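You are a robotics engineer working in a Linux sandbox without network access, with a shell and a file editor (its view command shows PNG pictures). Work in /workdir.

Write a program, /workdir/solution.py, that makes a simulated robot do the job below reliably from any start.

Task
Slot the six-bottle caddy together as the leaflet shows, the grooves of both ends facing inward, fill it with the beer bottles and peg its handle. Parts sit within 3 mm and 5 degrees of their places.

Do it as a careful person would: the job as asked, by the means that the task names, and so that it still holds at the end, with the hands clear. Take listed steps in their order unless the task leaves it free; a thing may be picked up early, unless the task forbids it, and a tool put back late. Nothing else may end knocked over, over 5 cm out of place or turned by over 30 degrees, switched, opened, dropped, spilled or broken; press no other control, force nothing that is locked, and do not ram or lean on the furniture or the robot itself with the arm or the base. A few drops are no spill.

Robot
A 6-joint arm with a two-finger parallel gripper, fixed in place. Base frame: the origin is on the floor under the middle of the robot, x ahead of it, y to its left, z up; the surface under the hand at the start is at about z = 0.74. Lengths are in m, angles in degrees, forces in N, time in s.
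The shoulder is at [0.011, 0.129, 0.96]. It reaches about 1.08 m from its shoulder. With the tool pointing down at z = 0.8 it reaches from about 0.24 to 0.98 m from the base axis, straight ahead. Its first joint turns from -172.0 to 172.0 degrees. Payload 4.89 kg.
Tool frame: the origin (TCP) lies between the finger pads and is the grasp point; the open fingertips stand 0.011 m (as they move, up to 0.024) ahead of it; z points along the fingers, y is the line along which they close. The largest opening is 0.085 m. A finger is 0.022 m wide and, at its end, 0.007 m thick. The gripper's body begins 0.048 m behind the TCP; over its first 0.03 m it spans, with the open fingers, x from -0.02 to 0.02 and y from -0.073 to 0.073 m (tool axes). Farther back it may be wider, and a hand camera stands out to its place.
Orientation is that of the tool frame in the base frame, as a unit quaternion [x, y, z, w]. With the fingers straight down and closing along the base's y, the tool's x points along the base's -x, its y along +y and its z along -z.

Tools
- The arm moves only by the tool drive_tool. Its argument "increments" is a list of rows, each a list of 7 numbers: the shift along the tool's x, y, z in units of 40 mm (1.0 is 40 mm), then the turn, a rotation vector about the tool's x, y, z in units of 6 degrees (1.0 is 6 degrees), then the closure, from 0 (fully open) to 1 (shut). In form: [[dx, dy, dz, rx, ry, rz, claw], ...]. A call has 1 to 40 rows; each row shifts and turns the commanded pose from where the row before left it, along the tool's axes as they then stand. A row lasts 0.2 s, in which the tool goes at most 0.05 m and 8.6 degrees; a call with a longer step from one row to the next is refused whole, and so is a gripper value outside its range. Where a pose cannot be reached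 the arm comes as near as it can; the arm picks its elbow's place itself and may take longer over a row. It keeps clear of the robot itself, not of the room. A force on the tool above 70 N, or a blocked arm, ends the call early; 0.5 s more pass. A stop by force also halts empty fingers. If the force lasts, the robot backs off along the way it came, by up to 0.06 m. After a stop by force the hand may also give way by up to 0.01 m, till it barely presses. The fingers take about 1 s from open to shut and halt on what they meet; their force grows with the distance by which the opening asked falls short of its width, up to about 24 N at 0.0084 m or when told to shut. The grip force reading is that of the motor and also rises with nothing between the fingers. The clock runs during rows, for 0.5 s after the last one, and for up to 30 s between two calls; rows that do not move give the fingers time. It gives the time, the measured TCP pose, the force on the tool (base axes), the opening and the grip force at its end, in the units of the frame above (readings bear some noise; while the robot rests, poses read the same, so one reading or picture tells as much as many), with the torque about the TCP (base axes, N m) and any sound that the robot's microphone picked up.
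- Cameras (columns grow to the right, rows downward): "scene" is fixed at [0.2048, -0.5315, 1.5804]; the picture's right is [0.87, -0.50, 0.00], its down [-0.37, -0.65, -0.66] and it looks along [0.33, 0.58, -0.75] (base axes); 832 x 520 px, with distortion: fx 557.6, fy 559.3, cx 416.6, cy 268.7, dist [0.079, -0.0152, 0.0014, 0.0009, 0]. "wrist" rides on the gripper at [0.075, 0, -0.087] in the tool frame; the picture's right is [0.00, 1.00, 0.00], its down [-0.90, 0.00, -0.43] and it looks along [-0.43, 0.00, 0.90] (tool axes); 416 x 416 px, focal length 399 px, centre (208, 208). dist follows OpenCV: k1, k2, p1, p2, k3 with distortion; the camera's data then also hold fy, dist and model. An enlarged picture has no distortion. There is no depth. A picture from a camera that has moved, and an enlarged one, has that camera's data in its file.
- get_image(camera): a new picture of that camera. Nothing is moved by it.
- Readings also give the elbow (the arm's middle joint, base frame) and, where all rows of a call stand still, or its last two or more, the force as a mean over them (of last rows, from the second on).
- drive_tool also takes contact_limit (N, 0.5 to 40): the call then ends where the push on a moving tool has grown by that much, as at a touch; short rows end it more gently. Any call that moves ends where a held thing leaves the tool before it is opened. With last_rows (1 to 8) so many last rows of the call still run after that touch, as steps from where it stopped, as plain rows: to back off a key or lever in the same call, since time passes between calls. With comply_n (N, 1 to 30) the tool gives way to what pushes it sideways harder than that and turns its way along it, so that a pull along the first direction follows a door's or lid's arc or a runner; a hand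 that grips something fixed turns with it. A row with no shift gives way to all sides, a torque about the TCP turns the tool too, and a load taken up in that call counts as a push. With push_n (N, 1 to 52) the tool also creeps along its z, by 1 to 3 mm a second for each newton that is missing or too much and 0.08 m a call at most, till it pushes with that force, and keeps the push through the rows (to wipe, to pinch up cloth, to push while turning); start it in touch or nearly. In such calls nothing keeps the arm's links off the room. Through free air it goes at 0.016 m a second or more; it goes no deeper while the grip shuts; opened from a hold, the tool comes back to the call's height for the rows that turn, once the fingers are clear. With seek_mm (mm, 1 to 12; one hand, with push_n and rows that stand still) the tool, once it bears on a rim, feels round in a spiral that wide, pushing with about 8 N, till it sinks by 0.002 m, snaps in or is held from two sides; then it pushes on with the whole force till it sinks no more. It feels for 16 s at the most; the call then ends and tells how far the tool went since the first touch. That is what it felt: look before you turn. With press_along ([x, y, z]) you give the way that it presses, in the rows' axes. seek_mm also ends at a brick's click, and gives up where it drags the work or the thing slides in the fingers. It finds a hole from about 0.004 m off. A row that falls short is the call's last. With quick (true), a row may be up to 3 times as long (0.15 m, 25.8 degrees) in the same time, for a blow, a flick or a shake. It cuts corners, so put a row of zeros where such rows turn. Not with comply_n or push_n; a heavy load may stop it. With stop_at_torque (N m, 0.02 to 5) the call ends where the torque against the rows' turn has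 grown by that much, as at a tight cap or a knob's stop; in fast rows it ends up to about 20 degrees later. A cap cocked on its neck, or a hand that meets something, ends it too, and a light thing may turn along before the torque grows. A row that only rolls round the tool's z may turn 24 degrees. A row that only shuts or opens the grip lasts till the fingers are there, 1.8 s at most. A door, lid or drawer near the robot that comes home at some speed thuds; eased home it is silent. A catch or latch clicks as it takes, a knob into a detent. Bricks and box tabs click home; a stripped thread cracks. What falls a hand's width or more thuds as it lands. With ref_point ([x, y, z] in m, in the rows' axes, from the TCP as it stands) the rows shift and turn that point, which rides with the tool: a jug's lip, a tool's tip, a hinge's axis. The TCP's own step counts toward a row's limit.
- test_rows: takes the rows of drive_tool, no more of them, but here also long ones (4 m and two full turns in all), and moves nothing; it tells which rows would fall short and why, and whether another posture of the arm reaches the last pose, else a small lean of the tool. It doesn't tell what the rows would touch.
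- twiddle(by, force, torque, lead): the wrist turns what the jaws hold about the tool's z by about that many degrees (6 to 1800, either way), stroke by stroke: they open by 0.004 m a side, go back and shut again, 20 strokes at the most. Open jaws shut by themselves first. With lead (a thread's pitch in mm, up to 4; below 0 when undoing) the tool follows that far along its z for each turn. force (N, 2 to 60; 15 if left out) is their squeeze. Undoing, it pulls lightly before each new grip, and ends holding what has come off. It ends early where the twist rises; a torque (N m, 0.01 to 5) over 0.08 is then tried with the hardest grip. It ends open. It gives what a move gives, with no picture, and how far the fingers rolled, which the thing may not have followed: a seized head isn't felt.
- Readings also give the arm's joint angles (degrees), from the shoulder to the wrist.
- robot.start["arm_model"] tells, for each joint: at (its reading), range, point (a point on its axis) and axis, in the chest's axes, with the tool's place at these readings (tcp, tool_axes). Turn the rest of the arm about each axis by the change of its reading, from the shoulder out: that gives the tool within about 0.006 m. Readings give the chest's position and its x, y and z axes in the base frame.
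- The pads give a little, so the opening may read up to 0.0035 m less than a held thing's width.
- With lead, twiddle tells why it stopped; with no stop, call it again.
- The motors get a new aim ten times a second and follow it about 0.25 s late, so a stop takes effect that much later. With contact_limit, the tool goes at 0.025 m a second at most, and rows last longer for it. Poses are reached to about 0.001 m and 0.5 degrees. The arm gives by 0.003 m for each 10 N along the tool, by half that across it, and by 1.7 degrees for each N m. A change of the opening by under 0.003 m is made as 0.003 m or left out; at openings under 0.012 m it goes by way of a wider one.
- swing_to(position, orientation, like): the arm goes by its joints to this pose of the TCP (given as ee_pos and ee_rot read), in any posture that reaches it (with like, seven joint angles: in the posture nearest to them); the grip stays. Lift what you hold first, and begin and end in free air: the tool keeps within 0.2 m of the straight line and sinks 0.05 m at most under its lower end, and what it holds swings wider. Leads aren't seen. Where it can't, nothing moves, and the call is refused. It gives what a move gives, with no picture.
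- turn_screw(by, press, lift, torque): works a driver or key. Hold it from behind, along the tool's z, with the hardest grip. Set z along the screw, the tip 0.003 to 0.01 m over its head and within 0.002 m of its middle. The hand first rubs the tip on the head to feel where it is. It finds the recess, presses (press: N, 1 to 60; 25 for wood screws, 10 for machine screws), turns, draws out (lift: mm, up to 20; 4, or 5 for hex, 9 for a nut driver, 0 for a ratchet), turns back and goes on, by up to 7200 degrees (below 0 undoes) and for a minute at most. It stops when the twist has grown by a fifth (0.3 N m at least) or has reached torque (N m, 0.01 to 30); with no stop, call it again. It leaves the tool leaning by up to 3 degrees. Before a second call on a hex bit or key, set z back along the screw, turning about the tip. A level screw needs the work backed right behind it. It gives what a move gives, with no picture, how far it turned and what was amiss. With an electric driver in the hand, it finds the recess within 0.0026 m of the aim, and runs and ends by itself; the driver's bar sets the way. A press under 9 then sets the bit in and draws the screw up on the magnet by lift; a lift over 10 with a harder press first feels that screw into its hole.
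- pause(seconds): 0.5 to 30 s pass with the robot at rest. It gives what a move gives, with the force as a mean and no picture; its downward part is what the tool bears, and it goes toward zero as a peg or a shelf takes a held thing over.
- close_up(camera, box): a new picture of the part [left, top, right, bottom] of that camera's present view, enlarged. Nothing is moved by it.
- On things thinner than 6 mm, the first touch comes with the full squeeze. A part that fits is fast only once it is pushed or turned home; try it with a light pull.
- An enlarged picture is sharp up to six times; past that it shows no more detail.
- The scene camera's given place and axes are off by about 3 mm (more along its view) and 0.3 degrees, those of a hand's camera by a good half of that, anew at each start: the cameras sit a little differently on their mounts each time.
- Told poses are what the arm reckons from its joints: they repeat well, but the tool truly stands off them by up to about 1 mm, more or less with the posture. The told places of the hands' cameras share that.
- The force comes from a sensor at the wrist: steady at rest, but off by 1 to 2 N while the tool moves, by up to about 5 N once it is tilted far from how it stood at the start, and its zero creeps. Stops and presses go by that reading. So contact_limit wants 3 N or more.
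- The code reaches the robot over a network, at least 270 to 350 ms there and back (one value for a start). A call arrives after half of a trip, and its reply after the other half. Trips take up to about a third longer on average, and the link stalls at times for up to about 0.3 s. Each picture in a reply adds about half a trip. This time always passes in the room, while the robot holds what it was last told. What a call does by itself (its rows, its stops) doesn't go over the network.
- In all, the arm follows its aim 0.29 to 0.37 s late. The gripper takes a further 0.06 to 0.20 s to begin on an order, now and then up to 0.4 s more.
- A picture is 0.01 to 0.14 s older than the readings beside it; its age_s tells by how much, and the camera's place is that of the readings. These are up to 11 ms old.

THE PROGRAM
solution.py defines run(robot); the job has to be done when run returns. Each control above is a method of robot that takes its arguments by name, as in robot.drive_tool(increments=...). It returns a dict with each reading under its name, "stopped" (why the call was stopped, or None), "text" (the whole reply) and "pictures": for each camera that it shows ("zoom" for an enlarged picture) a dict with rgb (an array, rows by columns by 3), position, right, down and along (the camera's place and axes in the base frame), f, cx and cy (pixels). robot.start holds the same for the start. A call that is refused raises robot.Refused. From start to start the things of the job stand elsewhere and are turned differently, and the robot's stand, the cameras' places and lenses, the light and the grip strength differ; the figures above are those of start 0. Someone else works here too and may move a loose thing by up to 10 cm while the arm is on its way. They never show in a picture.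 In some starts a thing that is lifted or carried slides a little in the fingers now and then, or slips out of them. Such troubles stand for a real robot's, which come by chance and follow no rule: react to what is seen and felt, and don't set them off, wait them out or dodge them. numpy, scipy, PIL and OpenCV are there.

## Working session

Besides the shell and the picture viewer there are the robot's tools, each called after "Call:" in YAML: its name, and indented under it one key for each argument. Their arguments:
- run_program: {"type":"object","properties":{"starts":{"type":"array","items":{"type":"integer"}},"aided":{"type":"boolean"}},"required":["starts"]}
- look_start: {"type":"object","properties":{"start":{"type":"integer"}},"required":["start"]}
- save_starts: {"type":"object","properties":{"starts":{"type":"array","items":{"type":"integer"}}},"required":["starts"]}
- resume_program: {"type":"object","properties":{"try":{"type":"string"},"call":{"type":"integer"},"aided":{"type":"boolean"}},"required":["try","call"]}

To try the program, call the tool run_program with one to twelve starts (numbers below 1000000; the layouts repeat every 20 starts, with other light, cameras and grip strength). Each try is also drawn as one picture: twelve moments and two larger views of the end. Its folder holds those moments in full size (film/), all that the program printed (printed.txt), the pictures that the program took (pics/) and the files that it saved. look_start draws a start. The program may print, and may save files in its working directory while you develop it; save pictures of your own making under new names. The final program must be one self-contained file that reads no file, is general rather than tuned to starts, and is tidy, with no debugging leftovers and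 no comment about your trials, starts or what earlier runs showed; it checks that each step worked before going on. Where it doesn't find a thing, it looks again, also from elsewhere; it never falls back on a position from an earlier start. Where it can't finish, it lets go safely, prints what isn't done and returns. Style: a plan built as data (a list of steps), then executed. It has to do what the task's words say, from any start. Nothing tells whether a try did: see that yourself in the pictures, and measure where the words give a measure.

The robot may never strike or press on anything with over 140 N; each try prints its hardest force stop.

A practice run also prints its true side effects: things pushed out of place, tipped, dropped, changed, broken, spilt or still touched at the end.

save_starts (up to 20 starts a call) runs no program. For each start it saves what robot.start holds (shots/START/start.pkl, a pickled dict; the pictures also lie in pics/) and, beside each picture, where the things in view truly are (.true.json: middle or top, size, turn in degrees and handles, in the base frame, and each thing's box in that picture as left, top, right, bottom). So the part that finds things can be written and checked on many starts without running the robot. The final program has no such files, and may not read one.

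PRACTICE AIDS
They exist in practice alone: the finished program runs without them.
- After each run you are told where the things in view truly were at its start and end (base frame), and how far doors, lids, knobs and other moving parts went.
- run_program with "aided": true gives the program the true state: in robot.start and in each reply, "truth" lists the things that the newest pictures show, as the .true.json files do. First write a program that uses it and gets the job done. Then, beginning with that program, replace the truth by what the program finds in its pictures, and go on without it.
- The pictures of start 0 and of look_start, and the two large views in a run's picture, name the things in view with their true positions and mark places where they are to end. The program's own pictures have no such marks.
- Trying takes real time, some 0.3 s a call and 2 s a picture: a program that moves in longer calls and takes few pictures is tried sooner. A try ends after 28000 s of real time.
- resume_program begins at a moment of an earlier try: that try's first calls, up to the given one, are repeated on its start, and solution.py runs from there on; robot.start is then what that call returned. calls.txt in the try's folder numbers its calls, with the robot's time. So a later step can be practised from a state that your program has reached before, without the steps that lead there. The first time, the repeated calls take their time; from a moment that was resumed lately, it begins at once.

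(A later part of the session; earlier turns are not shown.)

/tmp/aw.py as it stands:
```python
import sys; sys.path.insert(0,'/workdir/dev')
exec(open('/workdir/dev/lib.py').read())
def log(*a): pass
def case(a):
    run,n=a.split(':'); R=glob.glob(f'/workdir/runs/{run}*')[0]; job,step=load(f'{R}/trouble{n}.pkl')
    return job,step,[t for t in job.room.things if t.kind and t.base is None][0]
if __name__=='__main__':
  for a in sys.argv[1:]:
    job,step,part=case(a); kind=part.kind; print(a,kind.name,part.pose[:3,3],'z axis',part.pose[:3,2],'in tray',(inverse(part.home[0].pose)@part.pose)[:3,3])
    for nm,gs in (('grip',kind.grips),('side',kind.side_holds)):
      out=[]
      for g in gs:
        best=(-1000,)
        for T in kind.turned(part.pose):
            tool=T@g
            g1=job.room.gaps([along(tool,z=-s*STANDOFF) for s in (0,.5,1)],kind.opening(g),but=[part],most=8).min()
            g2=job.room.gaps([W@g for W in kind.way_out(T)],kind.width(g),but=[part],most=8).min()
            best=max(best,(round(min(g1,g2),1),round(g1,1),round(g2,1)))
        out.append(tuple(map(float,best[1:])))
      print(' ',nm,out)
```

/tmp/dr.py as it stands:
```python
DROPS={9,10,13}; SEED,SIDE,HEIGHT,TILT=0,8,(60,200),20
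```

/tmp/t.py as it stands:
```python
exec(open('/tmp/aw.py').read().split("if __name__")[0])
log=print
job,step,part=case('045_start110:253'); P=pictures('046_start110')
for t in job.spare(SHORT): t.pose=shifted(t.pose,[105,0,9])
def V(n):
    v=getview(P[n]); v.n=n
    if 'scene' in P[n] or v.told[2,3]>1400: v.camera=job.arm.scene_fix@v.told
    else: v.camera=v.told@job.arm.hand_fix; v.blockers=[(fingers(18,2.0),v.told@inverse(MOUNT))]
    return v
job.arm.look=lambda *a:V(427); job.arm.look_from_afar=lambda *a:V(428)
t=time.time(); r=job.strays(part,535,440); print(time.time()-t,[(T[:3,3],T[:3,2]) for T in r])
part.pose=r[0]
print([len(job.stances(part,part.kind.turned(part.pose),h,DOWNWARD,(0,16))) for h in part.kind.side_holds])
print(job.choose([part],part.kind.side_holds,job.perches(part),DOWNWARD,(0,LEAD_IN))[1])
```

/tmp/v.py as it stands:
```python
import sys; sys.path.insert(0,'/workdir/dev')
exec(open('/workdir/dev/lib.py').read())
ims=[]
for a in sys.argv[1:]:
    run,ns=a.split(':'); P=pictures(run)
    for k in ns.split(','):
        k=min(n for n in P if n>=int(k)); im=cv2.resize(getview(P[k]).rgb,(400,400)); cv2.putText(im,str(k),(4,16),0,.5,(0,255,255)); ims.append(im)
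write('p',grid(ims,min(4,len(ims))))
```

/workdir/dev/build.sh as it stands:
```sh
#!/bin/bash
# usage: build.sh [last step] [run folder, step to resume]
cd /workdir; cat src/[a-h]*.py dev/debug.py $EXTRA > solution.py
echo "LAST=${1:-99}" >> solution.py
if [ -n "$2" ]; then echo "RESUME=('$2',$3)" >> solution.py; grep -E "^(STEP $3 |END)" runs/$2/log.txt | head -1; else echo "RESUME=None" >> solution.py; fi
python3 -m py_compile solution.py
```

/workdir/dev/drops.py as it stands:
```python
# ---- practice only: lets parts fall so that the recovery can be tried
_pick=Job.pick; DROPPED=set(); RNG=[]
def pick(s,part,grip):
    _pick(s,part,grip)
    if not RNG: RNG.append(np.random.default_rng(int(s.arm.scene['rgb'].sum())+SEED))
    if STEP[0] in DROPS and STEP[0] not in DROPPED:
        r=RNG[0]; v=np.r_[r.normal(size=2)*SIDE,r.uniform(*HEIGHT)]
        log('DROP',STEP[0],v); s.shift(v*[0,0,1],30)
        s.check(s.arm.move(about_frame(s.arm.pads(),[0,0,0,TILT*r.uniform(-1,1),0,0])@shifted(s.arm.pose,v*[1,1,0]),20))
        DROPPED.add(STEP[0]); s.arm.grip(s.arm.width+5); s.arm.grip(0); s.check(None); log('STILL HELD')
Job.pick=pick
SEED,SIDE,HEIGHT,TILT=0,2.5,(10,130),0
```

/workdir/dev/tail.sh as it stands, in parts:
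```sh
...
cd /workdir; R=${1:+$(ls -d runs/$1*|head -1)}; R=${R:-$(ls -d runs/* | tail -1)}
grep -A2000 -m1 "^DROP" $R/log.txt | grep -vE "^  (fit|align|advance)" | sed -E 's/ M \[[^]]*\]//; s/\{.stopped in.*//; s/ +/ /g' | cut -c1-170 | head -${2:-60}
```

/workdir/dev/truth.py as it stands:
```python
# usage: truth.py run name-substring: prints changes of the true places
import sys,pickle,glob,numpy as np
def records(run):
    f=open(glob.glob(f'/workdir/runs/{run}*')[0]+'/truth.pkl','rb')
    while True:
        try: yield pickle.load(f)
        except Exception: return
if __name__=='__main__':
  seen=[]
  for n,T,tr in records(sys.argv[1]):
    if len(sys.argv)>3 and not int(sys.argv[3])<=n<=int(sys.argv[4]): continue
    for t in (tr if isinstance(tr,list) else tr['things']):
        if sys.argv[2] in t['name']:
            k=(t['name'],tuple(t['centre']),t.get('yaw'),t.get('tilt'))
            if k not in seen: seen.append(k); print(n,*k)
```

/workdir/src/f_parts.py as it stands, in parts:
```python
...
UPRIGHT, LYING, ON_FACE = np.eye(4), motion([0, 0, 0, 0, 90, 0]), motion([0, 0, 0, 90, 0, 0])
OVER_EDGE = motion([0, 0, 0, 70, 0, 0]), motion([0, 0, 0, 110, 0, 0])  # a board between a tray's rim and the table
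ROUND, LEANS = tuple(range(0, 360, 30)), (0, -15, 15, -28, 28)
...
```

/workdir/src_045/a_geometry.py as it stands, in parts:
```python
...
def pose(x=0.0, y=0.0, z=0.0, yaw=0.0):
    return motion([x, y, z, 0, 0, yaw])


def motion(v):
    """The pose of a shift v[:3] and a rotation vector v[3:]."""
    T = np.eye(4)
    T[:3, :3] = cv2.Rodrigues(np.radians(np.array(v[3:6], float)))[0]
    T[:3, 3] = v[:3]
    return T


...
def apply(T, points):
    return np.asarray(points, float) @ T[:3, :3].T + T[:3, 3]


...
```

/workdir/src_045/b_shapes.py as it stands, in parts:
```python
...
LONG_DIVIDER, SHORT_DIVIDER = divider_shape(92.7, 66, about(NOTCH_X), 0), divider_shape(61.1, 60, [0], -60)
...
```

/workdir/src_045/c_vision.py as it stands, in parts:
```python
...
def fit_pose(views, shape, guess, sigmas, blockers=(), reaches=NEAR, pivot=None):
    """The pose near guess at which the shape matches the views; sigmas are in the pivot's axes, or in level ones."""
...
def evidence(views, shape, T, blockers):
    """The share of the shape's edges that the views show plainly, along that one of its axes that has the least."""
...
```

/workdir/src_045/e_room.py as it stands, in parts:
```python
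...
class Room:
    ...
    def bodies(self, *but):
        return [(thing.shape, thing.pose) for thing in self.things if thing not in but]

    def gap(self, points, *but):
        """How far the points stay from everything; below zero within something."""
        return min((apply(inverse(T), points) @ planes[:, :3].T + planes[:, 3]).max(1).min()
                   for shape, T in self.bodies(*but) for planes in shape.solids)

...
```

```bash
cd /workdir; export OMP_NUM_THREADS=1; cat > /tmp/t2.py <<'E'
exec(open('/tmp/t.py').read().split("t=time.time()")[0])
from truth import records
print([t for m,_,tr in records('046_start110') if m==427 for t in tr if 'long' in t['name']])
views=V(427),V(428); others=job.room.bodies(part,*job.trays)
for tilt in (100,105,110,115,120):
    T=pose(503,435,758,-90)@motion([0,0,0,tilt,0,0])@pose(z=33)
    f=fit_pose(views,LONG_DIVIDER,T,(6,6,3,0,0,3),others); pts=apply(f.pose,LONG_DIVIDER.skin)
    print(tilt,f.pose[:3,3],f.pose[:3,2],evidence(views,LONG_DIVIDER,f.pose,others),pts[:,2].min(),job.room.gap(pts,part),job.room.gap((pts+pts.mean(0))/2,part))
E
python3 /tmp/t2.py
```

```text
[{'name': 'long divider', 'centre': [0.503, 0.435, 0.758], 'size': [0.186, 0.009, 0.066], 'yaw': -90.0, 'tilt': 116, 'foot_top_z': [0.74, 0.777]}]
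100 [471.35 435.86 752.95] [-0.98 -0.01 -0.17] 0.5629363559407763 748.6666406126151 -2.6109665522874366 -0.9478440705998992
105 [472.67 436.53 750.79] [-0.97  0.   -0.26] 0.6505862229531354 746.5890670732123 -0.9687208323776986 0.7126541382068581
110 [473.41 436.31 747.47] [-0.94  0.   -0.34] 0.8238284663150185 743.3799305398705 -0.5823337747473261 1.5043749622323048
115 [473.98 435.82 745.42] [-0.91  0.   -0.42] 0.785234899328859 741.4768236483876 1.125437155416762 3.4601991425322467
120 [474.62 435.72 743.96] [-0.87  0.   -0.5 ] 0.8228535059251283 740.195773732499 0.1957737324989921 5.126658881622234
```

```bash
cd /workdir; export OMP_NUM_THREADS=1; sed -i 's/motion(\[0, 0, 0, 70, 0, 0\]), motion(\[0, 0, 0, 110, 0, 0\])/motion([0, 0, 0, 65, 0, 0]), motion([0, 0, 0, 115, 0, 0])/' src/f_parts.py; python3 /tmp/t.py
```

```text
  strays [427, 428] (array([474., 436., 744.]), 0.87) (array([534., 436., 772.]), 0.5) (array([476., 501., 744.]), 0.46) (array([535., 436., 772.]), 0.41)
6.06487250328064 [(array([473.99, 435.82, 744.03]), array([-0.91,  0.  , -0.42])), (array([533.91, 435.79, 771.92]), array([ 0.91, -0.  ,  0.42]))]
[0, 0, 0, 0, 0, 0, 0, 0, 0, 0, 0, 0]
[[ -1.     0.     0.     0.  ]
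 [  0.     0.    -1.    16.47]
 [  0.    -1.    -0.   -33.  ]
 [  0.     0.     0.     1.  ]]
```

```bash
cd /workdir; rm -rf runs/044_start{109,111,114,115,116} runs/045_start{113,115,118}; echo "DROPS={6,9,11}; SEED,SIDE,HEIGHT,TILT=0,4,(100,200),6" > /tmp/dr.py; EXTRA="dev/drops.py /tmp/dr.py" dev/build.sh 12
```

```text
(no output)
```

Call:
run_program:
  starts: [100,101,103,105,107,119,122,124,128,131]
  aided: true

```text
start 100: the program ran to its end; ended at 497 s after 228 calls; force stops 0; side effects: none; picture: runs/047_start100/film.png
truly, at the start (base frame, m): caddy floor middle [0.628, 0.084, 0.749], turned -153.0 degrees; caddy end middle [0.632, 0.508, 0.854], turned -90.0 degrees; handle peg middle [0.591, -0.368, 0.762], turned 30.0 degrees; caddy end middle [0.632, -0.336, 0.854], turned 90.0 degrees; handle peg middle [0.622, -0.132, 0.766], turned 90.0 degrees; maple slat middle [0.614, 0.424, 0.765], turned 0.0 degrees; maple slat middle [0.614, 0.322, 0.765], turned 0.0 degrees; red slat middle [0.614, 0.458, 0.765], turned 0.0 degrees; red slat middle [0.614, 0.356, 0.765], turned 0.0 degrees; maple slat middle [0.614, 0.288, 0.765], turned 0.0 degrees; maple slat middle [0.614, 0.39, 0.765], turned 0.0 degrees; long divider middle [0.435, 0.39, 0.784], turned -90.0 degrees; short divider middle [0.479, 0.463, 0.781], turned -90.0 degrees; short divider middle [0.479, 0.317, 0.781], turned -90.0 degrees; small beer bottle middle [0.472, -0.192, 0.837], turned -150.0 degrees; small beer bottle middle [0.572, -0.192, 0.837], turned -125.0 degrees
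truly, at the end (base frame, m): caddy floor middle [0.628, 0.085, 0.749], turned -153.0 degrees; caddy end middle [0.719, 0.131, 0.852], turned -153.0 degrees; handle peg middle [0.591, -0.368, 0.762], turned 30.0 degrees; caddy end middle [0.537, 0.038, 0.852], turned 27.0 degrees; handle peg middle [0.622, -0.132, 0.766], turned 90.0 degrees; maple slat middle [0.659, 0.026, 0.772], turned 27.0 degrees; maple slat middle [0.614, 0.32, 0.765], turned 0.0 degrees; red slat middle [0.657, 0.026, 0.8], turned 27.0 degrees; red slat middle [0.61, 0.341, 0.763], turned 0.0 degrees; maple slat middle [0.614, 0.288, 0.765], turned 0.0 degrees; maple slat middle [0.597, 0.143, 0.772], turned 27.0 degrees; long divider middle [0.435, 0.39, 0.784], turned -90.0 degrees; short divider middle [0.479, 0.463, 0.781], turned -90.0 degrees; short divider middle [0.479, 0.317, 0.781], turned -90.0 degrees; small beer bottle middle [0.472, -0.192, 0.837], turned -150.0 degrees; small beer bottle middle [0.572, -0.192, 0.837], turned -125.0 degrees
6 201 the red slat slipped out of the fingers
6 222 no way to bring the red slat to its place
gave up 6 the red slat can't be found or taken

start 101: the program ran to its end; ended at 488 s after 209 calls; force stops 0; side effects: none; picture: runs/047_start101/film.png
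truly, at the start (base frame, m): caddy floor middle [0.765, 0.198, 0.749], turned -171.0 degrees; caddy end middle [0.782, 0.608, 0.854], turned -90.0 degrees; handle peg middle [0.672, -0.032, 0.766], turned 90.0 degrees; caddy end middle [0.782, -0.236, 0.854], turned 90.0 degrees; handle peg middle [0.772, -0.032, 0.766], turned 90.0 degrees; maple slat middle [0.764, 0.524, 0.765], turned 0.0 degrees; maple slat middle [0.764, 0.422, 0.765], turned 0.0 degrees; red slat middle [0.764, 0.558, 0.765], turned 0.0 degrees; red slat middle [0.764, 0.456, 0.765], turned 0.0 degrees; maple slat middle [0.764, 0.388, 0.765], turned 0.0 degrees; maple slat middle [0.764, 0.49, 0.765], turned 0.0 degrees; long divider middle [0.585, 0.49, 0.784], turned -90.0 degrees; short divider middle [0.629, 0.563, 0.781], turned -90.0 degrees; short divider middle [0.629, 0.417, 0.781], turned -90.0 degrees; small beer bottle middle [0.622, -0.092, 0.837], turned -150.0 degrees; small beer bottle middle [0.722, -0.092, 0.837], turned -125.0 degrees
truly, at the end (base frame, m): caddy floor middle [0.765, 0.198, 0.749], turned -171.0 degrees; caddy end middle [0.664, 0.182, 0.852], turned 9.0 degrees; handle peg middle [0.672, -0.032, 0.766], turned 90.0 degrees; caddy end middle [0.866, 0.213, 0.852], turned -171.0 degrees; handle peg middle [0.772, -0.032, 0.766], turned 90.0 degrees; maple slat middle [0.775, 0.133, 0.772], turned 9.0 degrees; maple slat middle [0.764, 0.422, 0.765], turned 0.0 degrees; red slat middle [0.775, 0.132, 0.8], turned 9.0 degrees; red slat middle [0.76, 0.448, 0.763], turned -5.0 degrees; maple slat middle [0.764, 0.388, 0.765], turned 0.0 degrees; maple slat middle [0.755, 0.263, 0.772], turned 9.0 degrees; long divider middle [0.585, 0.49, 0.784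], turned -90.0 degrees; short divider middle [0.629, 0.563, 0.781], turned -90.0 degrees; short divider middle [0.629, 0.417, 0.781], turned -90.0 degrees; small beer bottle middle [0.622, -0.092, 0.837], turned -150.0 degrees; small beer bottle middle [0.722, -0.092, 0.837], turned -125.0 degrees
6 181 the red slat slipped out of the fingers
6 202 no way to bring the red slat to its place
gave up 6 the red slat can't be found or taken

start 103: the program ran to its end; ended at 584 s after 258 calls; force stops 0; side effects: none; picture: runs/047_start103/film.png
truly, at the start (base frame, m): caddy floor middle [0.653, 0.07, 0.749], turned -164.0 degrees; caddy end middle [0.704, 0.507, 0.854], turned -94.0 degrees; handle peg middle [0.572, -0.14, 0.766], turned 92.0 degrees; caddy end middle [0.688, -0.341, 0.854], turned 92.0 degrees; handle peg middle [0.672, -0.137, 0.766], turned 92.0 degrees; maple slat middle [0.68, 0.424, 0.765], turned -4.0 degrees; maple slat middle [0.673, 0.323, 0.765], turned -4.0 degrees; red slat middle [0.683, 0.458, 0.765], turned -4.0 degrees; red slat middle [0.675, 0.356, 0.765], turned -4.0 degrees; maple slat middle [0.671, 0.289, 0.765], turned -4.0 degrees; maple slat middle [0.678, 0.39, 0.765], turned -4.0 degrees; long divider middle [0.499, 0.403, 0.784], turned -94.0 degrees; short divider middle [0.549, 0.473, 0.781], turned -94.0 degrees; short divider middle [0.538, 0.327, 0.781], turned -94.0 degrees; small beer bottle middle [0.523, -0.201, 0.837], turned -148.0 degrees; small beer bottle middle [0.623, -0.198, 0.837], turned -123.0 degrees
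truly, at the end (base frame, m): caddy floor middle [0.653, 0.07, 0.749], turned -164.0 degrees; caddy end middle [0.751, 0.099, 0.852], turned -163.0 degrees; handle peg middle [0.572, -0.14, 0.766], turned 92.0 degrees; caddy end middle [0.555, 0.041, 0.852], turned 16.0 degrees; handle peg middle [0.672, -0.137, 0.766], turned 92.0 degrees; maple slat middle [0.672, 0.007, 0.772], turned 16.0 degrees; maple slat middle [0.673, 0.323, 0.765], turned -4.0 degrees; red slat middle [0.671, 0.007, 0.8], turned 16.0 degrees; red slat middle [0.675, 0.34, 0.763], turned -4.0 degrees; maple slat middle [0.671, 0.289, 0.765], turned -4.0 degrees; maple slat middle [0.634, 0.133, 0.772], turned 16.0 degrees; long divider middle [0.499, 0.403, 0.784], turned -94.0 degrees; short divider middle [0.549, 0.473, 0.781], turned -94.0 degrees; short divider middle [0.538, 0.327, 0.781], turned -94.0 degrees; small beer bottle middle [0.523, -0.201, 0.837], turned -148.0 degrees; small beer bottle middle [0.623, -0.198, 0.837], turned -123.0 degrees
6 225 the red slat slipped out of the fingers
6 252 no way to bring the red slat to its place
gave up 6 the red slat can't be found or taken

start 105: the program ran to its end; ended at 1184 s after 508 calls; force stops 0; side effects: none; picture: runs/047_start105/film.png
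truly, at the start (base frame, m): caddy floor middle [0.758, 0.101, 0.749], turned 2.0 degrees; caddy end middle [0.82, 0.503, 0.854], turned -95.0 degrees; handle peg middle [0.631, -0.149, 0.766], turned 96.0 degrees; caddy end middle [0.762, -0.34, 0.854], turned 96.0 degrees; handle peg middle [0.884, -0.269, 0.762], turned 107.0 degrees; maple slat middle [0.794, 0.421, 0.765], turned -5.0 degrees; maple slat middle [0.785, 0.319, 0.765], turned -5.0 degrees; red slat middle [0.797, 0.454, 0.765], turned -5.0 degrees; red slat middle [0.788, 0.353, 0.765], turned -5.0 degrees; maple slat middle [0.781, 0.285, 0.765], turned -5.0 degrees; maple slat middle [0.791, 0.387, 0.765], turned -5.0 degrees; long divider middle [0.613, 0.403, 0.784], turned -95.0 degrees; short divider middle [0.663, 0.472, 0.781], turned -95.0 degrees; short divider middle [0.65, 0.326, 0.781], turned -95.0 degrees; small beer bottle middle [0.588, -0.214, 0.837], turned -144.0 degrees; small beer bottle middle [0.687, -0.203, 0.837], turned -119.0 degrees
truly, at the end (base frame, m): caddy floor middle [0.76, 0.1, 0.749], turned 2.0 degrees; caddy end middle [0.657, 0.097, 0.852], turned 2.0 degrees; handle peg middle [0.631, -0.149, 0.766], turned 96.0 degrees; caddy end middle [0.862, 0.104, 0.852], turned -178.0 degrees; handle peg middle [0.884, -0.269, 0.762], turned 107.0 degrees; maple slat middle [0.762, 0.035, 0.772], turned 2.0 degrees; maple slat middle [0.762, 0.035, 0.828], turned 2.0 degrees; red slat middle [0.762, 0.034, 0.8], turned 2.0 degrees; red slat middle [0.758, 0.166, 0.8], turned 2.0 degrees; maple slat middle [0.758, 0.166, 0.828], turned 2.0 degrees; maple slat middle [0.758, 0.166, 0.772], turned 2.0 degrees; long divider middle [0.76, 0.1, 0.785], turned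 2.0 degrees; short divider middle [0.727, 0.099, 0.788], turned -88.0 degrees; short divider middle [0.794, 0.102, 0.788], turned -88.0 degrees; small beer bottle middle [0.588, -0.214, 0.837], turned -144.0 degrees; small beer bottle middle [0.687, -0.203, 0.837], turned -119.0 degrees
6 184 the red slat slipped out of the fingers
6 205 no way to bring the red slat to its place
9 307 the long divider slipped out of the fingers
9 328 no way to bring the long divider to its place
9 337 the fingers missed the long divider
9 365 no way to bring the long divider to its place
11 454 the short divider slipped out of the fingers
done

start 107: the program ran to its end; ended at 1048 s after 487 calls; force stops 0; side effects: none; picture: runs/047_start107/film.png
truly, at the start (base frame, m): caddy floor middle [0.642, 0.181, 0.749], turned -99.0 degrees; caddy end middle [0.711, 0.601, 0.854], turned -95.0 degrees; handle peg middle [0.563, -0.045, 0.766], turned 90.0 degrees; caddy end middle [0.672, -0.249, 0.854], turned 90.0 degrees; handle peg middle [0.663, -0.045, 0.766], turned 90.0 degrees; maple slat middle [0.685, 0.519, 0.765], turned -5.0 degrees; maple slat middle [0.676, 0.418, 0.765], turned -5.0 degrees; red slat middle [0.688, 0.553, 0.765], turned -5.0 degrees; red slat middle [0.679, 0.451, 0.765], turned -5.0 degrees; maple slat middle [0.673, 0.384, 0.765], turned -5.0 degrees; maple slat middle [0.682, 0.485, 0.765], turned -5.0 degrees; long divider middle [0.504, 0.501, 0.784], turned -95.0 degrees; short divider middle [0.554, 0.57, 0.781], turned -95.0 degrees; short divider middle [0.541, 0.425, 0.781], turned -95.0 degrees; small beer bottle middle [0.513, -0.104, 0.837], turned -150.0 degrees; small beer bottle middle [0.613, -0.105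, 0.837], turned -125.0 degrees
truly, at the end (base frame, m): caddy floor middle [0.64, 0.181, 0.749], turned -99.0 degrees; caddy end middle [0.624, 0.08, 0.852], turned 81.0 degrees; handle peg middle [0.563, -0.045, 0.766], turned 90.0 degrees; caddy end middle [0.657, 0.282, 0.852], turned -99.0 degrees; handle peg middle [0.663, -0.045, 0.766], turned 90.0 degrees; maple slat middle [0.706, 0.172, 0.772], turned 81.0 degrees; maple slat middle [0.706, 0.171, 0.828], turned 81.0 degrees; red slat middle [0.706, 0.171, 0.8], turned 81.0 degrees; red slat middle [0.576, 0.191, 0.8], turned -99.0 degrees; maple slat middle [0.575, 0.191, 0.828], turned 81.0 degrees; maple slat middle [0.576, 0.192, 0.772], turned 81.0 degrees; long divider middle [0.641, 0.181, 0.785], turned -99.0 degrees; short divider middle [0.636, 0.148, 0.788], turned 171.0 degrees; short divider middle [0.646, 0.214, 0.788], turned 171.0 degrees; small beer bottle middle [0.513, -0.104, 0.837], turned -150.0 degrees; small beer bottle middle [0.613, -0.105, 0.837], turned -125.0 degrees
6 185 the red slat slipped out of the fingers
6 206 no way to bring the red slat to its place
9 326 the long divider slipped out of the fingers
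11 417 the short divider slipped out of the fingers
11 438 no way to bring the short divider to its place
done

start 119: the program ran to its end; ended at 757 s after 307 calls; force stops 0; side effects: none; picture: runs/047_start119/film.png
truly, at the start (base frame, m): caddy floor middle [0.661, 0.138, 0.749], turned -92.0 degrees; caddy end middle [0.678, 0.558, 0.854], turned -90.0 degrees; handle peg middle [0.545, -0.108, 0.766], turned 98.0 degrees; caddy end middle [0.683, -0.295, 0.854], turned 98.0 degrees; handle peg middle [0.644, -0.094, 0.766], turned 98.0 degrees; maple slat middle [0.66, 0.474, 0.765], turned 0.0 degrees; maple slat middle [0.66, 0.372, 0.765], turned 0.0 degrees; red slat middle [0.66, 0.508, 0.765], turned 0.0 degrees; red slat middle [0.66, 0.406, 0.765], turned 0.0 degrees; maple slat middle [0.66, 0.338, 0.765], turned 0.0 degrees; maple slat middle [0.66, 0.44, 0.765], turned 0.0 degrees; long divider middle [0.481, 0.441, 0.784], turned -90.0 degrees; short divider middle [0.525, 0.514, 0.781], turned -90.0 degrees; short divider middle [0.525, 0.368, 0.781], turned -90.0 degrees; small beer bottle middle [0.504, -0.174, 0.837], turned -142.0 degrees; small beer bottle middle [0.603, -0.16, 0.837], turned -117.0 degrees
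truly, at the end (base frame, m): caddy floor middle [0.661, 0.138, 0.749], turned -92.0 degrees; caddy end middle [0.665, 0.24, 0.852], turned -92.0 degrees; handle peg middle [0.545, -0.108, 0.766], turned 98.0 degrees; caddy end middle [0.657, 0.036, 0.852], turned 88.0 degrees; handle peg middle [0.644, -0.094, 0.766], turned 98.0 degrees; maple slat middle [0.727, 0.136, 0.772], turned 88.0 degrees; maple slat middle [0.66, 0.372, 0.765], turned 0.0 degrees; red slat middle [0.727, 0.135, 0.8], turned 88.0 degrees; red slat middle [0.678, -0.213, 0.923], turned -27.0 degrees; maple slat middle [0.66, 0.338, 0.765], turned 0.0 degrees; maple slat middle [0.596, 0.141, 0.772], turned 88.0 degrees; long divider middle [0.481, 0.441, 0.784], turned -90.0 degrees; short divider middle [0.525, 0.514, 0.781], turned -90.0 degrees; short divider middle [0.525, 0.368, 0.781], turned -90.0 degrees; small beer bottle middle [0.504, -0.174, 0.837], turned -142.0 degrees; small beer bottle middle [0.603, -0.16, 0.837], turned -117.0 degrees
6 189 the red slat slipped out of the fingers
6 210 no way to bring the red slat to its place
6 222 the red slat slipped out of the fingers
6 248 the fingers missed the red slat
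6 273 the fingers missed the red slat
6 301 no way to bring the red slat to its place
gave up 6 the red slat can't be found or taken

start 122: the program ran to its end; ended at 1004 s after 462 calls; force stops 0; side effects: none; picture: runs/047_start122/film.png
truly, at the start (base frame, m): caddy floor middle [0.706, 0.08, 0.749], turned -87.0 degrees; caddy end middle [0.688, 0.504, 0.854], turned -96.0 degrees; handle peg middle [0.551, -0.148, 0.766], turned 92.0 degrees; caddy end middle [0.668, -0.348, 0.854], turned 92.0 degrees; handle peg middle [0.651, -0.145, 0.766], turned 92.0 degrees; maple slat middle [0.661, 0.423, 0.765], turned -6.0 degrees; maple slat middle [0.65, 0.322, 0.765], turned -6.0 degrees; red slat middle [0.665, 0.457, 0.765], turned -6.0 degrees; red slat middle [0.653, 0.355, 0.765], turned -6.0 degrees; maple slat middle [0.646, 0.288, 0.765], turned -6.0 degrees; maple slat middle [0.657, 0.389, 0.765], turned -6.0 degrees; long divider middle [0.479, 0.409, 0.784], turned -96.0 degrees; short divider middle [0.531, 0.477, 0.781], turned -96.0 degrees; short divider middle [0.515, 0.332, 0.781], turned -96.0 degrees; small beer bottle middle [0.503, -0.21, 0.837], turned -148.0 degrees; small beer bottle middle [0.603, -0.206, 0.837], turned -123.0 degrees
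truly, at the end (base frame, m): caddy floor middle [0.706, 0.08, 0.749], turned -87.0 degrees; caddy end middle [0.702, 0.182, 0.852], turned -87.0 degrees; handle peg middle [0.551, -0.148, 0.766], turned 92.0 degrees; caddy end middle [0.711, -0.022, 0.852], turned 92.0 degrees; handle peg middle [0.651, -0.145, 0.766], turned 92.0 degrees; maple slat middle [0.772, 0.084, 0.772], turned -87.0 degrees; maple slat middle [0.773, 0.084, 0.828], turned -87.0 degrees; red slat middle [0.773, 0.083, 0.8], turned -87.0 degrees; red slat middle [0.641, 0.077, 0.8], turned -87.0 degrees; maple slat middle [0.641, 0.077, 0.828], turned -87.0 degrees; maple slat middle [0.641, 0.077, 0.772], turned -87.0 degrees; long divider middle [0.706, 0.081, 0.785], turned -88.0 degrees; short divider middle [0.708, 0.047, 0.788], turned -177.0 degrees; short divider middle [0.705, 0.115, 0.788], turned -178.0 degrees; small beer bottle middle [0.503, -0.21, 0.837], turned -148.0 degrees; small beer bottle middle [0.603, -0.206, 0.837], turned -123.0 degrees
6 194 the red slat slipped out of the fingers
9 306 the long divider slipped out of the fingers
9 327 no way to bring the long divider to its place
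11 419 the short divider slipped out of the fingers
done

start 124: the program ran to its end; ended at 1929 s after 837 calls; force stops 0; side effects: none; picture: runs/047_start124/film.png
truly, at the start (base frame, m): caddy floor middle [0.748, 0.14, 0.749], turned -88.0 degrees; caddy end middle [0.773, 0.559, 0.854], turned -91.0 degrees; handle peg middle [0.61, -0.356, 0.746], turned 178.0 degrees; caddy end middle [0.776, -0.299, 0.854], turned 87.0 degrees; handle peg middle [0.776, -0.095, 0.766], turned 87.0 degrees; maple slat middle [0.754, 0.476, 0.765], turned -1.0 degrees; maple slat middle [0.752, 0.374, 0.765], turned -1.0 degrees; red slat middle [0.754, 0.51, 0.765], turned -1.0 degrees; red slat middle [0.753, 0.408, 0.765], turned -1.0 degrees; maple slat middle [0.752, 0.34, 0.765], turned -1.0 degrees; maple slat middle [0.753, 0.442, 0.765], turned -1.0 degrees; long divider middle [0.574, 0.444, 0.784], turned -91.0 degrees; short divider middle [0.619, 0.516, 0.781], turned -91.0 degrees; short divider middle [0.617, 0.37, 0.781], turned -91.0 degrees; small beer bottle middle [0.623, -0.147, 0.837], turned -153.0 degrees; small beer bottle middle [0.723, -0.152, 0.837], turned -128.0 degrees
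truly, at the end (base frame, m): caddy floor middle [0.741, 0.141, 0.749], turned -86.0 degrees; caddy end middle [0.747, 0.039, 0.852], turned 94.0 degrees; handle peg middle [0.61, -0.356, 0.746], turned 178.0 degrees; caddy end middle [0.734, 0.243, 0.852], turned -86.0 degrees; maple slat middle [0.807, 0.144, 0.772], turned -86.0 degrees; maple slat middle [0.807, 0.145, 0.828], turned -86.0 degrees; red slat middle [0.807, 0.144, 0.8], turned -86.0 degrees; red slat middle [0.675, 0.136, 0.8], turned -86.0 degrees; maple slat middle [0.675, 0.136, 0.828], turned -86.0 degrees; maple slat middle [0.675, 0.136, 0.772], turned -86.0 degrees; long divider middle [0.741, 0.141, 0.785], turned 94.0 degrees; short divider middle [0.742, 0.107, 0.788], turned 3.0 degrees; short divider middle [0.738, 0.174, 0.788], turned -176.0 degrees; small beer bottle middle [0.623, -0.147, 0.837], turned -153.0 degrees; small beer bottle middle [0.723, -0.152, 0.837], turned -128.0 degrees; small beer bottle middle [0.823, -0.157, 0.837], turned -103.0 degrees
6 190 the red slat slipped out of the fingers
9 298 the long divider slipped out of the fingers
9 310 no way to bring the long divider to its place
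9 355 no way to bring the long divider to its place
10 483 the short divider does not go in
11 548 the short divider slipped out of the fingers
11 683 the short divider slipped out of the fingers
11 704 no way to bring the short divider to its place
11 806 the short divider does not go in
done

start 128: the program ran to its end; ended at 1617 s after 804 calls; force stops 0; side effects: none; picture: runs/047_start128/film.png
truly, at the start (base frame, m): caddy floor middle [0.705, 0.06, 0.749], turned -169.0 degrees; caddy end middle [0.742, 0.513, 0.854], turned -88.0 degrees; handle peg middle [0.637, -0.141, 0.766], turned 90.0 degrees; caddy end middle [0.745, -0.346, 0.854], turned 90.0 degrees; handle peg middle [0.737, -0.142, 0.766], turned 90.0 degrees; maple slat middle [0.727, 0.429, 0.765], turned 2.0 degrees; maple slat middle [0.731, 0.327, 0.765], turned 2.0 degrees; red slat middle [0.726, 0.463, 0.765], turned 2.0 degrees; red slat middle [0.73, 0.361, 0.765], turned 2.0 degrees; maple slat middle [0.732, 0.293, 0.765], turned 2.0 degrees; maple slat middle [0.728, 0.395, 0.765], turned 2.0 degrees; long divider middle [0.549, 0.388, 0.784], turned -88.0 degrees; short divider middle [0.59, 0.462, 0.781], turned -88.0 degrees; short divider middle [0.596, 0.317, 0.781], turned -88.0 degrees; small beer bottle middle [0.587, -0.201, 0.837], turned -150.0 degrees; small beer bottle middle [0.687, -0.202, 0.837], turned -125.0 degrees
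truly, at the end (base frame, m): caddy floor middle [0.708, 0.062, 0.749], turned -169.0 degrees; caddy end middle [0.808, 0.082, 0.852], turned -169.0 degrees; handle peg middle [0.637, -0.141, 0.766], turned 90.0 degrees; caddy end middle [0.607, 0.042, 0.852], turned 11.0 degrees; handle peg middle [0.737, -0.142, 0.766], turned 90.0 degrees; maple slat middle [0.72, -0.003, 0.772], turned 11.0 degrees; maple slat middle [0.721, -0.003, 0.828], turned 11.0 degrees; red slat middle [0.721, -0.003, 0.8], turned 11.0 degrees; red slat middle [0.696, 0.127, 0.8], turned 11.0 degrees; maple slat middle [0.696, 0.127, 0.828], turned 11.0 degrees; maple slat middle [0.696, 0.127, 0.772], turned 11.0 degrees; long divider middle [0.708, 0.062, 0.785], turned -169.0 degrees; short divider middle [0.675, 0.055, 0.788], turned 101.0 degrees; short divider middle [0.622, 0.318, 0.764], turned 93.0 degrees; small beer bottle middle [0.587, -0.201, 0.837], turned -150.0 degrees; small beer bottle middle [0.687, -0.202, 0.837], turned -125.0 degrees
6 190 the red slat slipped out of the fingers
6 211 no way to bring the red slat to its place
7 259 the maple slat slipped out of the fingers
9 331 the long divider slipped out of the fingers
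11 415 the short divider slipped out of the fingers
11 438 the short divider slipped out of the fingers
11 459 no way to bring the short divider to its place
11 470 the short divider slipped out of the fingers
11 492 no way to bring the short divider to its place
11 579 the short divider does not go in
11 649 the short divider does not go in
11 729 the short divider does not go in
gave up 11 the short divider does not go in

start 131: the program ran to its end; ended at 1036 s after 470 calls; force stops 0; side effects: none; picture: runs/047_start131/film.png
truly, at the start (base frame, m): caddy floor middle [0.76, 0.034, 0.749], turned -95.0 degrees; caddy end middle [0.782, 0.458, 0.854], turned -90.0 degrees; handle peg middle [0.793, -0.413, 0.762], turned -49.0 degrees; caddy end middle [0.782, -0.386, 0.854], turned 90.0 degrees; handle peg middle [0.596, -0.447, 0.746], turned 9.0 degrees; maple slat middle [0.764, 0.374, 0.765], turned 0.0 degrees; maple slat middle [0.764, 0.272, 0.765], turned 0.0 degrees; red slat middle [0.764, 0.408, 0.765], turned 0.0 degrees; red slat middle [0.764, 0.306, 0.765], turned 0.0 degrees; maple slat middle [0.764, 0.238, 0.765], turned 0.0 degrees; maple slat middle [0.764, 0.34, 0.765], turned 0.0 degrees; long divider middle [0.585, 0.34, 0.784], turned -90.0 degrees; short divider middle [0.629, 0.413, 0.781], turned -90.0 degrees; short divider middle [0.629, 0.267, 0.781], turned -90.0 degrees; small beer bottle middle [0.622, -0.242, 0.837], turned -150.0 degrees; small beer bottle middle [0.722, -0.242, 0.837], turned -125.0 degrees
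truly, at the end (base frame, m): caddy floor middle [0.76, 0.034, 0.749], turned -95.0 degrees; caddy end middle [0.769, 0.136, 0.852], turned -95.0 degrees; handle peg middle [0.793, -0.413, 0.762], turned -49.0 degrees; caddy end middle [0.75, -0.068, 0.852], turned 85.0 degrees; handle peg middle [0.596, -0.447, 0.746], turned 9.0 degrees; maple slat middle [0.825, 0.027, 0.828], turned -95.0 degrees; red slat middle [0.695, 0.039, 0.8], turned -95.0 degrees; maple slat middle [0.695, 0.039, 0.828], turned -95.0 degrees; maple slat middle [0.695, 0.039, 0.772], turned 85.0 degrees; long divider middle [0.76, 0.034, 0.785], turned -95.0 degrees; short divider middle [0.756, 0.001, 0.788], turned 174.0 degrees; short divider middle [0.763, 0.068, 0.788], turned -5.0 degrees; small beer bottle middle [0.622, -0.242, 0.837], turned -150.0 degrees; small beer bottle middle [0.722, -0.242, 0.837], turned -125.0 degrees; small beer bottle middle [0.822, -0.242, 0.837], turned -100.0 degrees; small beer bottle middle [0.622, -0.318, 0.837], turned -75.0 degrees
6 185 the red slat slipped out of the fingers
9 286 the long divider slipped out of the fingers
9 307 no way to bring the long divider to its place
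11 400 the short divider slipped out of the fingers
11 421 no way to bring the short divider to its place
done
```

```bash
cd /workdir; ls runs | tr '\n' ' '; export OMP_NUM_THREADS=1; python3 /tmp/aw.py 047_start100:222 047_start101:202 047_start103:252 047_start119:301 2>&1 | cut -c1-260; python3 /tmp/v.py 047_start100:217 047_start101:197 047_start103:247 047_start119:223,249,250,274,302
```

```text
034_start81 035_start94 044_start110 044_start113 044_start117 044_start118 045_start109 045_start110 045_start111 045_start114 045_start116 046_start110 047_start100 047_start101 047_start103 047_start105 047_start107 047_start119 047_start122 047_start124 047_start128 047_start131 047_start100:222 red slat [610.58 353.77 763.71] z axis [-0.01  1.    0.  ] in tray [ 37.69 -36.36   3.2 ]
  grip [(-1000.0, -28.0), (-1000.0, -1000.0), (-38.0, -38.0), (-1000.0, -1000.0)]
  side [(-2.0, -1.0), (-2.0, -1.0), (-2.0, -1.0), (-2.0, -1.0), (-2.0, -1.0), (-2.0, 0.0), (-2.0, 0.0), (-2.0, 0.0), (-2.0, 0.0), (-2.0, 0.0), (-2.0, 0.0), (-2.0, 0.0)]
047_start101:202 red slat [758.07 433.58 763.34] z axis [-0.09 -1.    0.  ] in tray [ 35.66 -56.62   3.31]
  grip [(-1000.0, -1000.0), (-1000.0, -1000.0), (-1000.0, -74.0), (-68.0, -74.0)]
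  side [(-2.0, -2.0), (-2.0, -2.0), (-2.0, -2.0), (-2.0, -2.0), (-2.0, -2.0), (-2.0, -2.0), (-2.0, -1.0), (-2.0, -1.0), (-2.0, -1.0), (-2.0, -1.0), (-2.0, -2.0), (-2.0, -2.0)]
047_start103:252 red slat [674.94 353.03 763.93] z axis [0.07 1.   0.  ] in tray [ 41.22 -34.83   3.48]
  grip [(-1000.0, -1000.0), (-1000.0, -1000.0), (-1000.0, -35.0), (-1000.0, -1000.0)]
  side [(-1.0, -1.0), (-1.0, -1.0), (-1.0, -1.0), (-1.0, -1.0), (-1.0, -1.0), (-1.0, -1.0), (-1.0, 0.0), (-1.0, 0.0), (-1.0, 0.0), (-1.0, 0.0), (-1.0, 0.0), (-1.0, 0.0)]
047_start119:301 red slat [662.4  371.05 770.28] z axis [ 0.06  0.99 -0.12] in tray [ 43.12 -69.84   9.51]
  grip [(-1000.0, -1000.0), (-1000.0, -1000.0), (-1000.0, -1000.0), (-1000.0, -1000.0)]
  side [(-2.0, -1.0), (-2.0, -1.0), (-2.0, 0.0), (-2.0, 0.0), (-2.0, -1.0), (-2.0, -1.0), (-2.0, -1.0), (-2.0, -1.0), (-2.0, 0.0), (-2.0, 0.0), (-1.0, -2.0), (-1.0, -2.0)]
```

View /workdir/view/p.png

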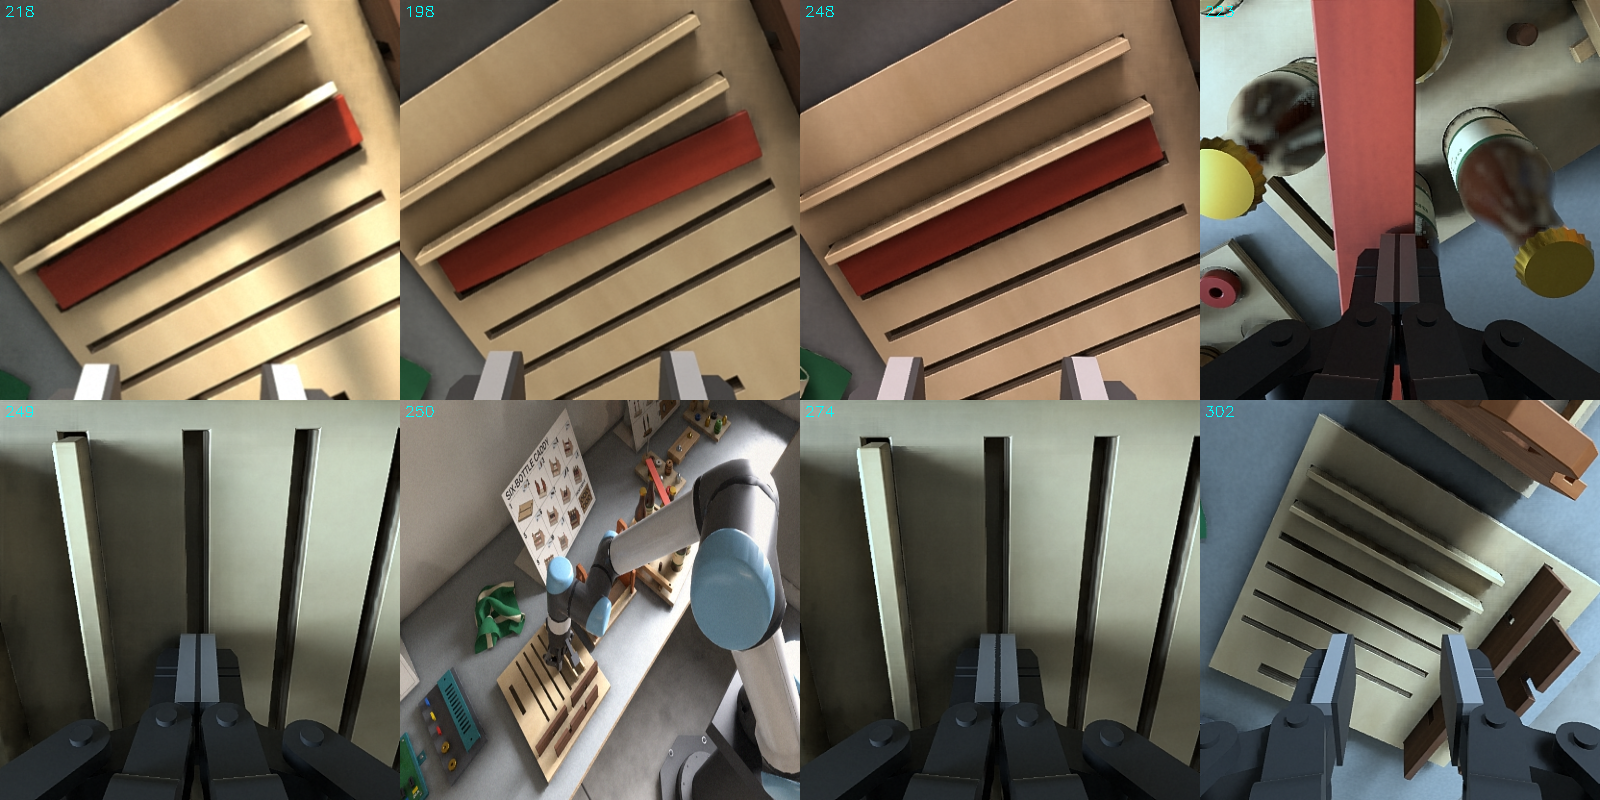

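```bash
cd /workdir; F='s/ M \[[^]]*\]//; s/\{.stopped in.*//; s/stopped in row.*//; s/array//g; s/ +/ /g'; echo == 119; grep -A200 "^TROUBLE 210" runs/047_start119/log.txt | grep -E "TROUBLE|confirm|strays|choose|d22[0-2]" | sed -E "$F" | cut -c1-150 | head -14; echo == 124; awk '/^STEP 9/{f=1} f' runs/047_start124/log.txt | grep -E "TROUBLE|STEP|choose|placed|SLID|rehold|feel|seek" | sed -E "$F" | cut -c1-150 | head -32; echo == 128;  awk '/^TROUBLE 492/{f=1} f' runs/047_start128/log.txt | grep -E "TROUBLE|STEP|choose|placed|SLID|rehold|feel" | sed -E "$F" | cut -c1-150 | head -16; grep -n -A22 "def drag" src_03[56]/g2_job.py | head -30
```

```text
== 119
TROUBLE 210 Awkward('no way to bring the red slat to its place')
 choose [659.45 393.66 763.91] grip [2] roll 28
 d220 t489 r5 [640.5 409. 799.9] F [-0.5 0.3 -0.8] w27.9 
 d221 t498 r40 [ 664.9 -194.1 962.6] F [-0.3 0.4 -0.1] w27.9 
 d222 t501 r9 [ 665.1 -194.2 950.2] F [-1. -0.3 3.3] w0.0 {'contact_limit': 4} 
TROUBLE 222 Missing('the red slat slipped out of the fingers')
 confirm [231, 233, 235] [659.36 401.35 782.31 10.98 -0.04 -0.41] [0.94 0.58 0.94] 0.75
 confirm [237, 239, 241] [ 674.43 -219.94 926.45 80.42 -21.68 -25.39] [0.56 0.5 0.49] 0.37
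 choose [659.36 401.35 782.31] grip [0] roll 21
TROUBLE 248 Missing('the fingers missed the red slat')
 confirm [257, 259, 261] [659.35 401.53 782.55 10.94 -0.06 -0.42] [0.95 0.53 0.94] 0.68
 confirm [263, 265, 267] [659.74 401.16 782.65 11.6 -0.01 -0.4 ] [0.93 0.62 0.92] 0.71
 choose [659.74 401.16 782.65] grip [0] roll 21
TROUBLE 273 Missing('the fingers missed the red slat')
== 124
STEP 9 long divider call 285 real 778 cpu 71
 choose [571.96 443.16 817.5 ] grip [0] roll -59
TROUBLE 298 Missing('the long divider slipped out of the fingers')
TROUBLE 310 Awkward('no way to bring the long divider to its place')
TROUBLE 355 Awkward('no way to bring the long divider to its place')
 choose [633.94 426.77 764.78] grip [0] roll -62
 choose [ 759.92 -187.17 929.34] grip [1] roll -90
 rehold 380 show [-0.16 0.27 -0.28]
 feel [] level 209.0 left 200.3 miss [ -0.54 0.23 200.38 -0.54 -0.83 200.2 ] felt [0. 0. 0. 0. 0. 0.]
 feel [0] level 6.0 left 6.5 miss [-0.28 0.07 6.88 -0.28 -0.38 6.17] felt [0. 0. 0. 0. 0. 0.]
 d401 t942 r2 [751.7 126.9 829.6] F [-0.2 -0.8 1. ] w9.2 {'push_n': 8, 'seek_mm': 3, 'press_along': [0.00453082031655167, -0.001356195229921208, 0.999
 seek 0.18493367927220916 [[-3.27 1.6 2.1 ]
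 placed [-1.82 -0.03 -0.04 -0. 0. 0.09] floor [751.06 139.1 758.06 0.01 -0. 91.11]
STEP 10 short divider call 406 real 1068 cpu 112
 choose [723.77 513.95 818.94] grip [0] roll 113
 SLID 416 show [ 0.54 -2.74 -0.03]
 feel [] level 84.0 left 74.8 miss [-0. 0.47 74.81 -0. 0.26 74.82] felt [0. 0. 0. 0. 0. 0.]
 feel [0] level 30.0 left 30.6 miss [-0.2 0.2 30.93 -0.2 0.12 30.2 ] felt [0. 0. 0. 0. 0. 0.]
 feel [0] level 30.0 left 30.6 miss [ 0.03 0.15 31. 0.03 0.11 30.25] felt [-0.24 -0.54 0. 0. 0. 0. ]
 feel [0] level 30.0 left 30.2 miss [ 0.13 -0.46 30.31 0.13 -0.56 30.12] felt [-1.03 -0.07 -0. 0. 0. 0. ]
 feel [0] level 30.0 left 30.1 miss [-0.07 -0.37 30.31 -0.07 -0.35 29.9 ] felt [ 0.83 0. -0. 0. 0. -0.01]
 rehold 451 [ 0.17 -1.66 0.48]
 feel [0] level 30.0 left 21.1 miss [ 0.41 0.66 21.14 0.41 0.78 21.03] felt [-0.26 1. -0. 0. 0. -0.11]
 feel [0] level 30.0 left 32.1 miss [-0.79 -0.11 32.4 -0.79 -0.02 31.84] felt [ 1.51 0.37 -0. 0. 0. -0.08]
 feel [0] level 30.0 left 31.6 miss [-0.32 -0.05 31.77 -0.32 -0.19 31.46] felt [-0.64 -0.93 -0. 0. 0. -0. ]
 feel [0] level 30.0 left 31.1 miss [ 0.33 0.61 31.13 0.33 0.55 31.04] felt [-1.09 0.99 0. 0. 0. -0.16]
 feel [0] level 30.0 left 33.0 miss [-0.02 -0.38 33.38 -0.02 -0.25 32.7 ] felt [ 1.66 -0.9 0. 0. 0. -0.03]
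TROUBLE 483 Trouble('the short divider does not go in')
 rehold 488 show [ 0. 1.58 -0.61]
 feel [] level 84.0 left 74.2 miss [-0.01 -0.08 74.34 -0.01 -0.01 74.1 ] felt [0. 0. 0. 0. 0. 0.]
 feel [0] level 30.0 left 30.3 miss [ 0.07 0.13 30.59 0.07 0.09 30.05] felt [0. 0. 0. 0. 0. 0.]
 feel [0] level 30.0 left 30.4 miss [ 0.19 0.11 30.66 0.19 0.06 30.06] felt [-0.13 0.41 -0. 0. 0. -0.03]
== 128
TROUBLE 492 Awkward('no way to bring the short divider to its place')
 choose [529.55 366.86 764.12] grip [6] roll -70
 choose [ 733.9 -308.33 926.26] grip [0] roll 90
 rehold 517 show [-1.32 0.76 1.13]
 feel [] level 84.0 left 75.2 miss [-0.47 0.44 75.13 -0.47 0.3 75.22] felt [0. 0. 0. 0. 0. 0.]
 feel [0] level 30.0 left 29.8 miss [-0.03 0.81 30.12 -0.03 0.61 29.43] felt [0. 0. 0. 0. 0. 0.]
 feel [0] level 30.0 left 29.5 miss [-0.18 0.44 29.83 -0.19 0.09 29.17] felt [ 0.16 -0.41 -0. 0. 0. 0.02]
 feel [0] level 30.0 left 29.7 miss [ 0.1 0.22 30.05 0.09 -0. 29.39] felt [-0.34 -0.76 0. 0. 0. 0.07]
 feel [0] level 30.0 left 29.8 miss [-0.13 0.47 30.18 -0.13 0.5 29.39] felt [-0.92 0.83 -0. 0. 0. 0.05]
 feel [0] level 30.0 left 30.1 miss [ 0.41 0.14 30.36 0.41 0.07 29.81] felt [ 0.91 -0.63 0. 0. 0. -0.05]
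 feel [0] level 30.0 left 29.4 miss [ 0.3 0.35 29.73 0.3 0.25 29.08] felt [-1.13 -0.34 -0. 0. 0. 0.02]
 feel [0] level 30.0 left 29.5 miss [-0.02 0.04 29.89 -0.02 0.16 29.07] felt [ 1.02 0.86 -0. 0. 0. -0.18]
 feel [0] level 30.0 left 30.1 miss [ 0.36 0.1 30.41 0.36 0.04 29.7 ] felt [0.41 1.53 0. 0. 0. 0.09]
 feel [0] level 30.0 left 29.6 miss [-0.23 0.25 29.86 -0.23 0.18 29.29] felt [-1.65 -0.53 0. 0. 0. 0. ]
TROUBLE 579 Trouble('the short divider does not go in')
 feel [] level 84.0 left 74.6 miss [-0.22 -0.29 74.68 -0.22 -0.31 74.47] felt [0. 0. 0. 0. 0. 0.]
src_036/g2_job.py:403:    def drag(self, board):
src_036/g2_job.py-404-        """Slides a lying board under the shut fingers to where they have room on both its sides."""
src_036/g2_job.py-405-        points, ways = apply(board.pose, board.shape.skin), board.pose[:3, [2, 0]].T * [1, 1, 0]
src_036/g2_job.py-406-        top = [*points.mean(0)[:2], points[:, 2].max() + fingertip(0) + 10]
src_036/g2_job.py-407-        moves = (way * length for way, length in product(ways, (30, -30, 55, -55))
src_036/g2_job.py-408-                 if self.can_take(board, shifted(board.pose, way * length), board.kind.side_holds))
src_036/g2_job.py-409-        self.arm.grip(0)
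src_036/g2_job.py-410-        for move in islice(moves, 1):
src_036/g2_job.py-411-            for _ in islice(self.tour((tool_pose(top, heading(board.pose) + turn) for turn in (90, -90)), 3), 1):
src_036/g2_job.py-412-                self.shift(DOWNWARD * 14, 2, contact_limit=4)
src_036/g2_job.py-413-                self.shift(move, 3, push_n=6)
src_036/g2_job.py-414-                self.shift(UP * STANDOFF)
src_036/g2_job.py-415-                board.pose = shifted(board.pose, move)
src_036/g2_job.py-416-                self.find_part(board)
src_036/g2_job.py-417-
src_036/g2_job.py-418-    def recover(self, trouble):
src_036/g2_job.py-419-        """Gets clear, back along the way in, and looks for what went missing."""
src_036/g2_job.py-420-        arm, fitting, self.fitting = self.arm, self.fitting, None
src_036/g2_job.py-421-        if self.load and self.load[0].base is self.floor:
src_036/g2_job.py-422-            if fitting and fitting.left() < fitting.start - 4:
src_036/g2_job.py-423-                self.shift(fitting.direction() * -3, 3)
src_036/g2_job.py-424-                self.shift(fitting.direction() * (fitting.left() - fitting.start), 3, contact_limit=5)
src_036/g2_job.py-425-            self.let_go()
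```

```bash
cd /workdir; export OMP_NUM_THREADS=1; awk '/^TROUBLE 470/{f=1} f' runs/047_start128/log.txt | grep -E "confirm|strays" | sed -E 's/array//g; s/ +/ /g' | cut -c1-150 | head -4; python3 /tmp/v.py 047_start128:488,509,518,530 047_start124:405,424,425,484
```

```text
 confirm [479, 481, 483] [589.96 304.53 810.25 -5. -5.39 92.2 ] [0.84 0.83 0.51] 0.61
 strays [485, 486] (([470., 359., 765.]), 0.6) (([472., 356., 765.]), 0.54) (([473., 359., 745.]), 0.51) (([544., 366., 765.]), 0.5)
 confirm [488, 490, 492] [470.96 359.35 764.64 72.48 -64.05 -64.05] [0.8 0.58 0.55] 0.64
 confirm [488, 490, 492] [529.55 366.86 764.12 53.21 60.72 82.86] [0.82 0.84 0.65] 0.70
```

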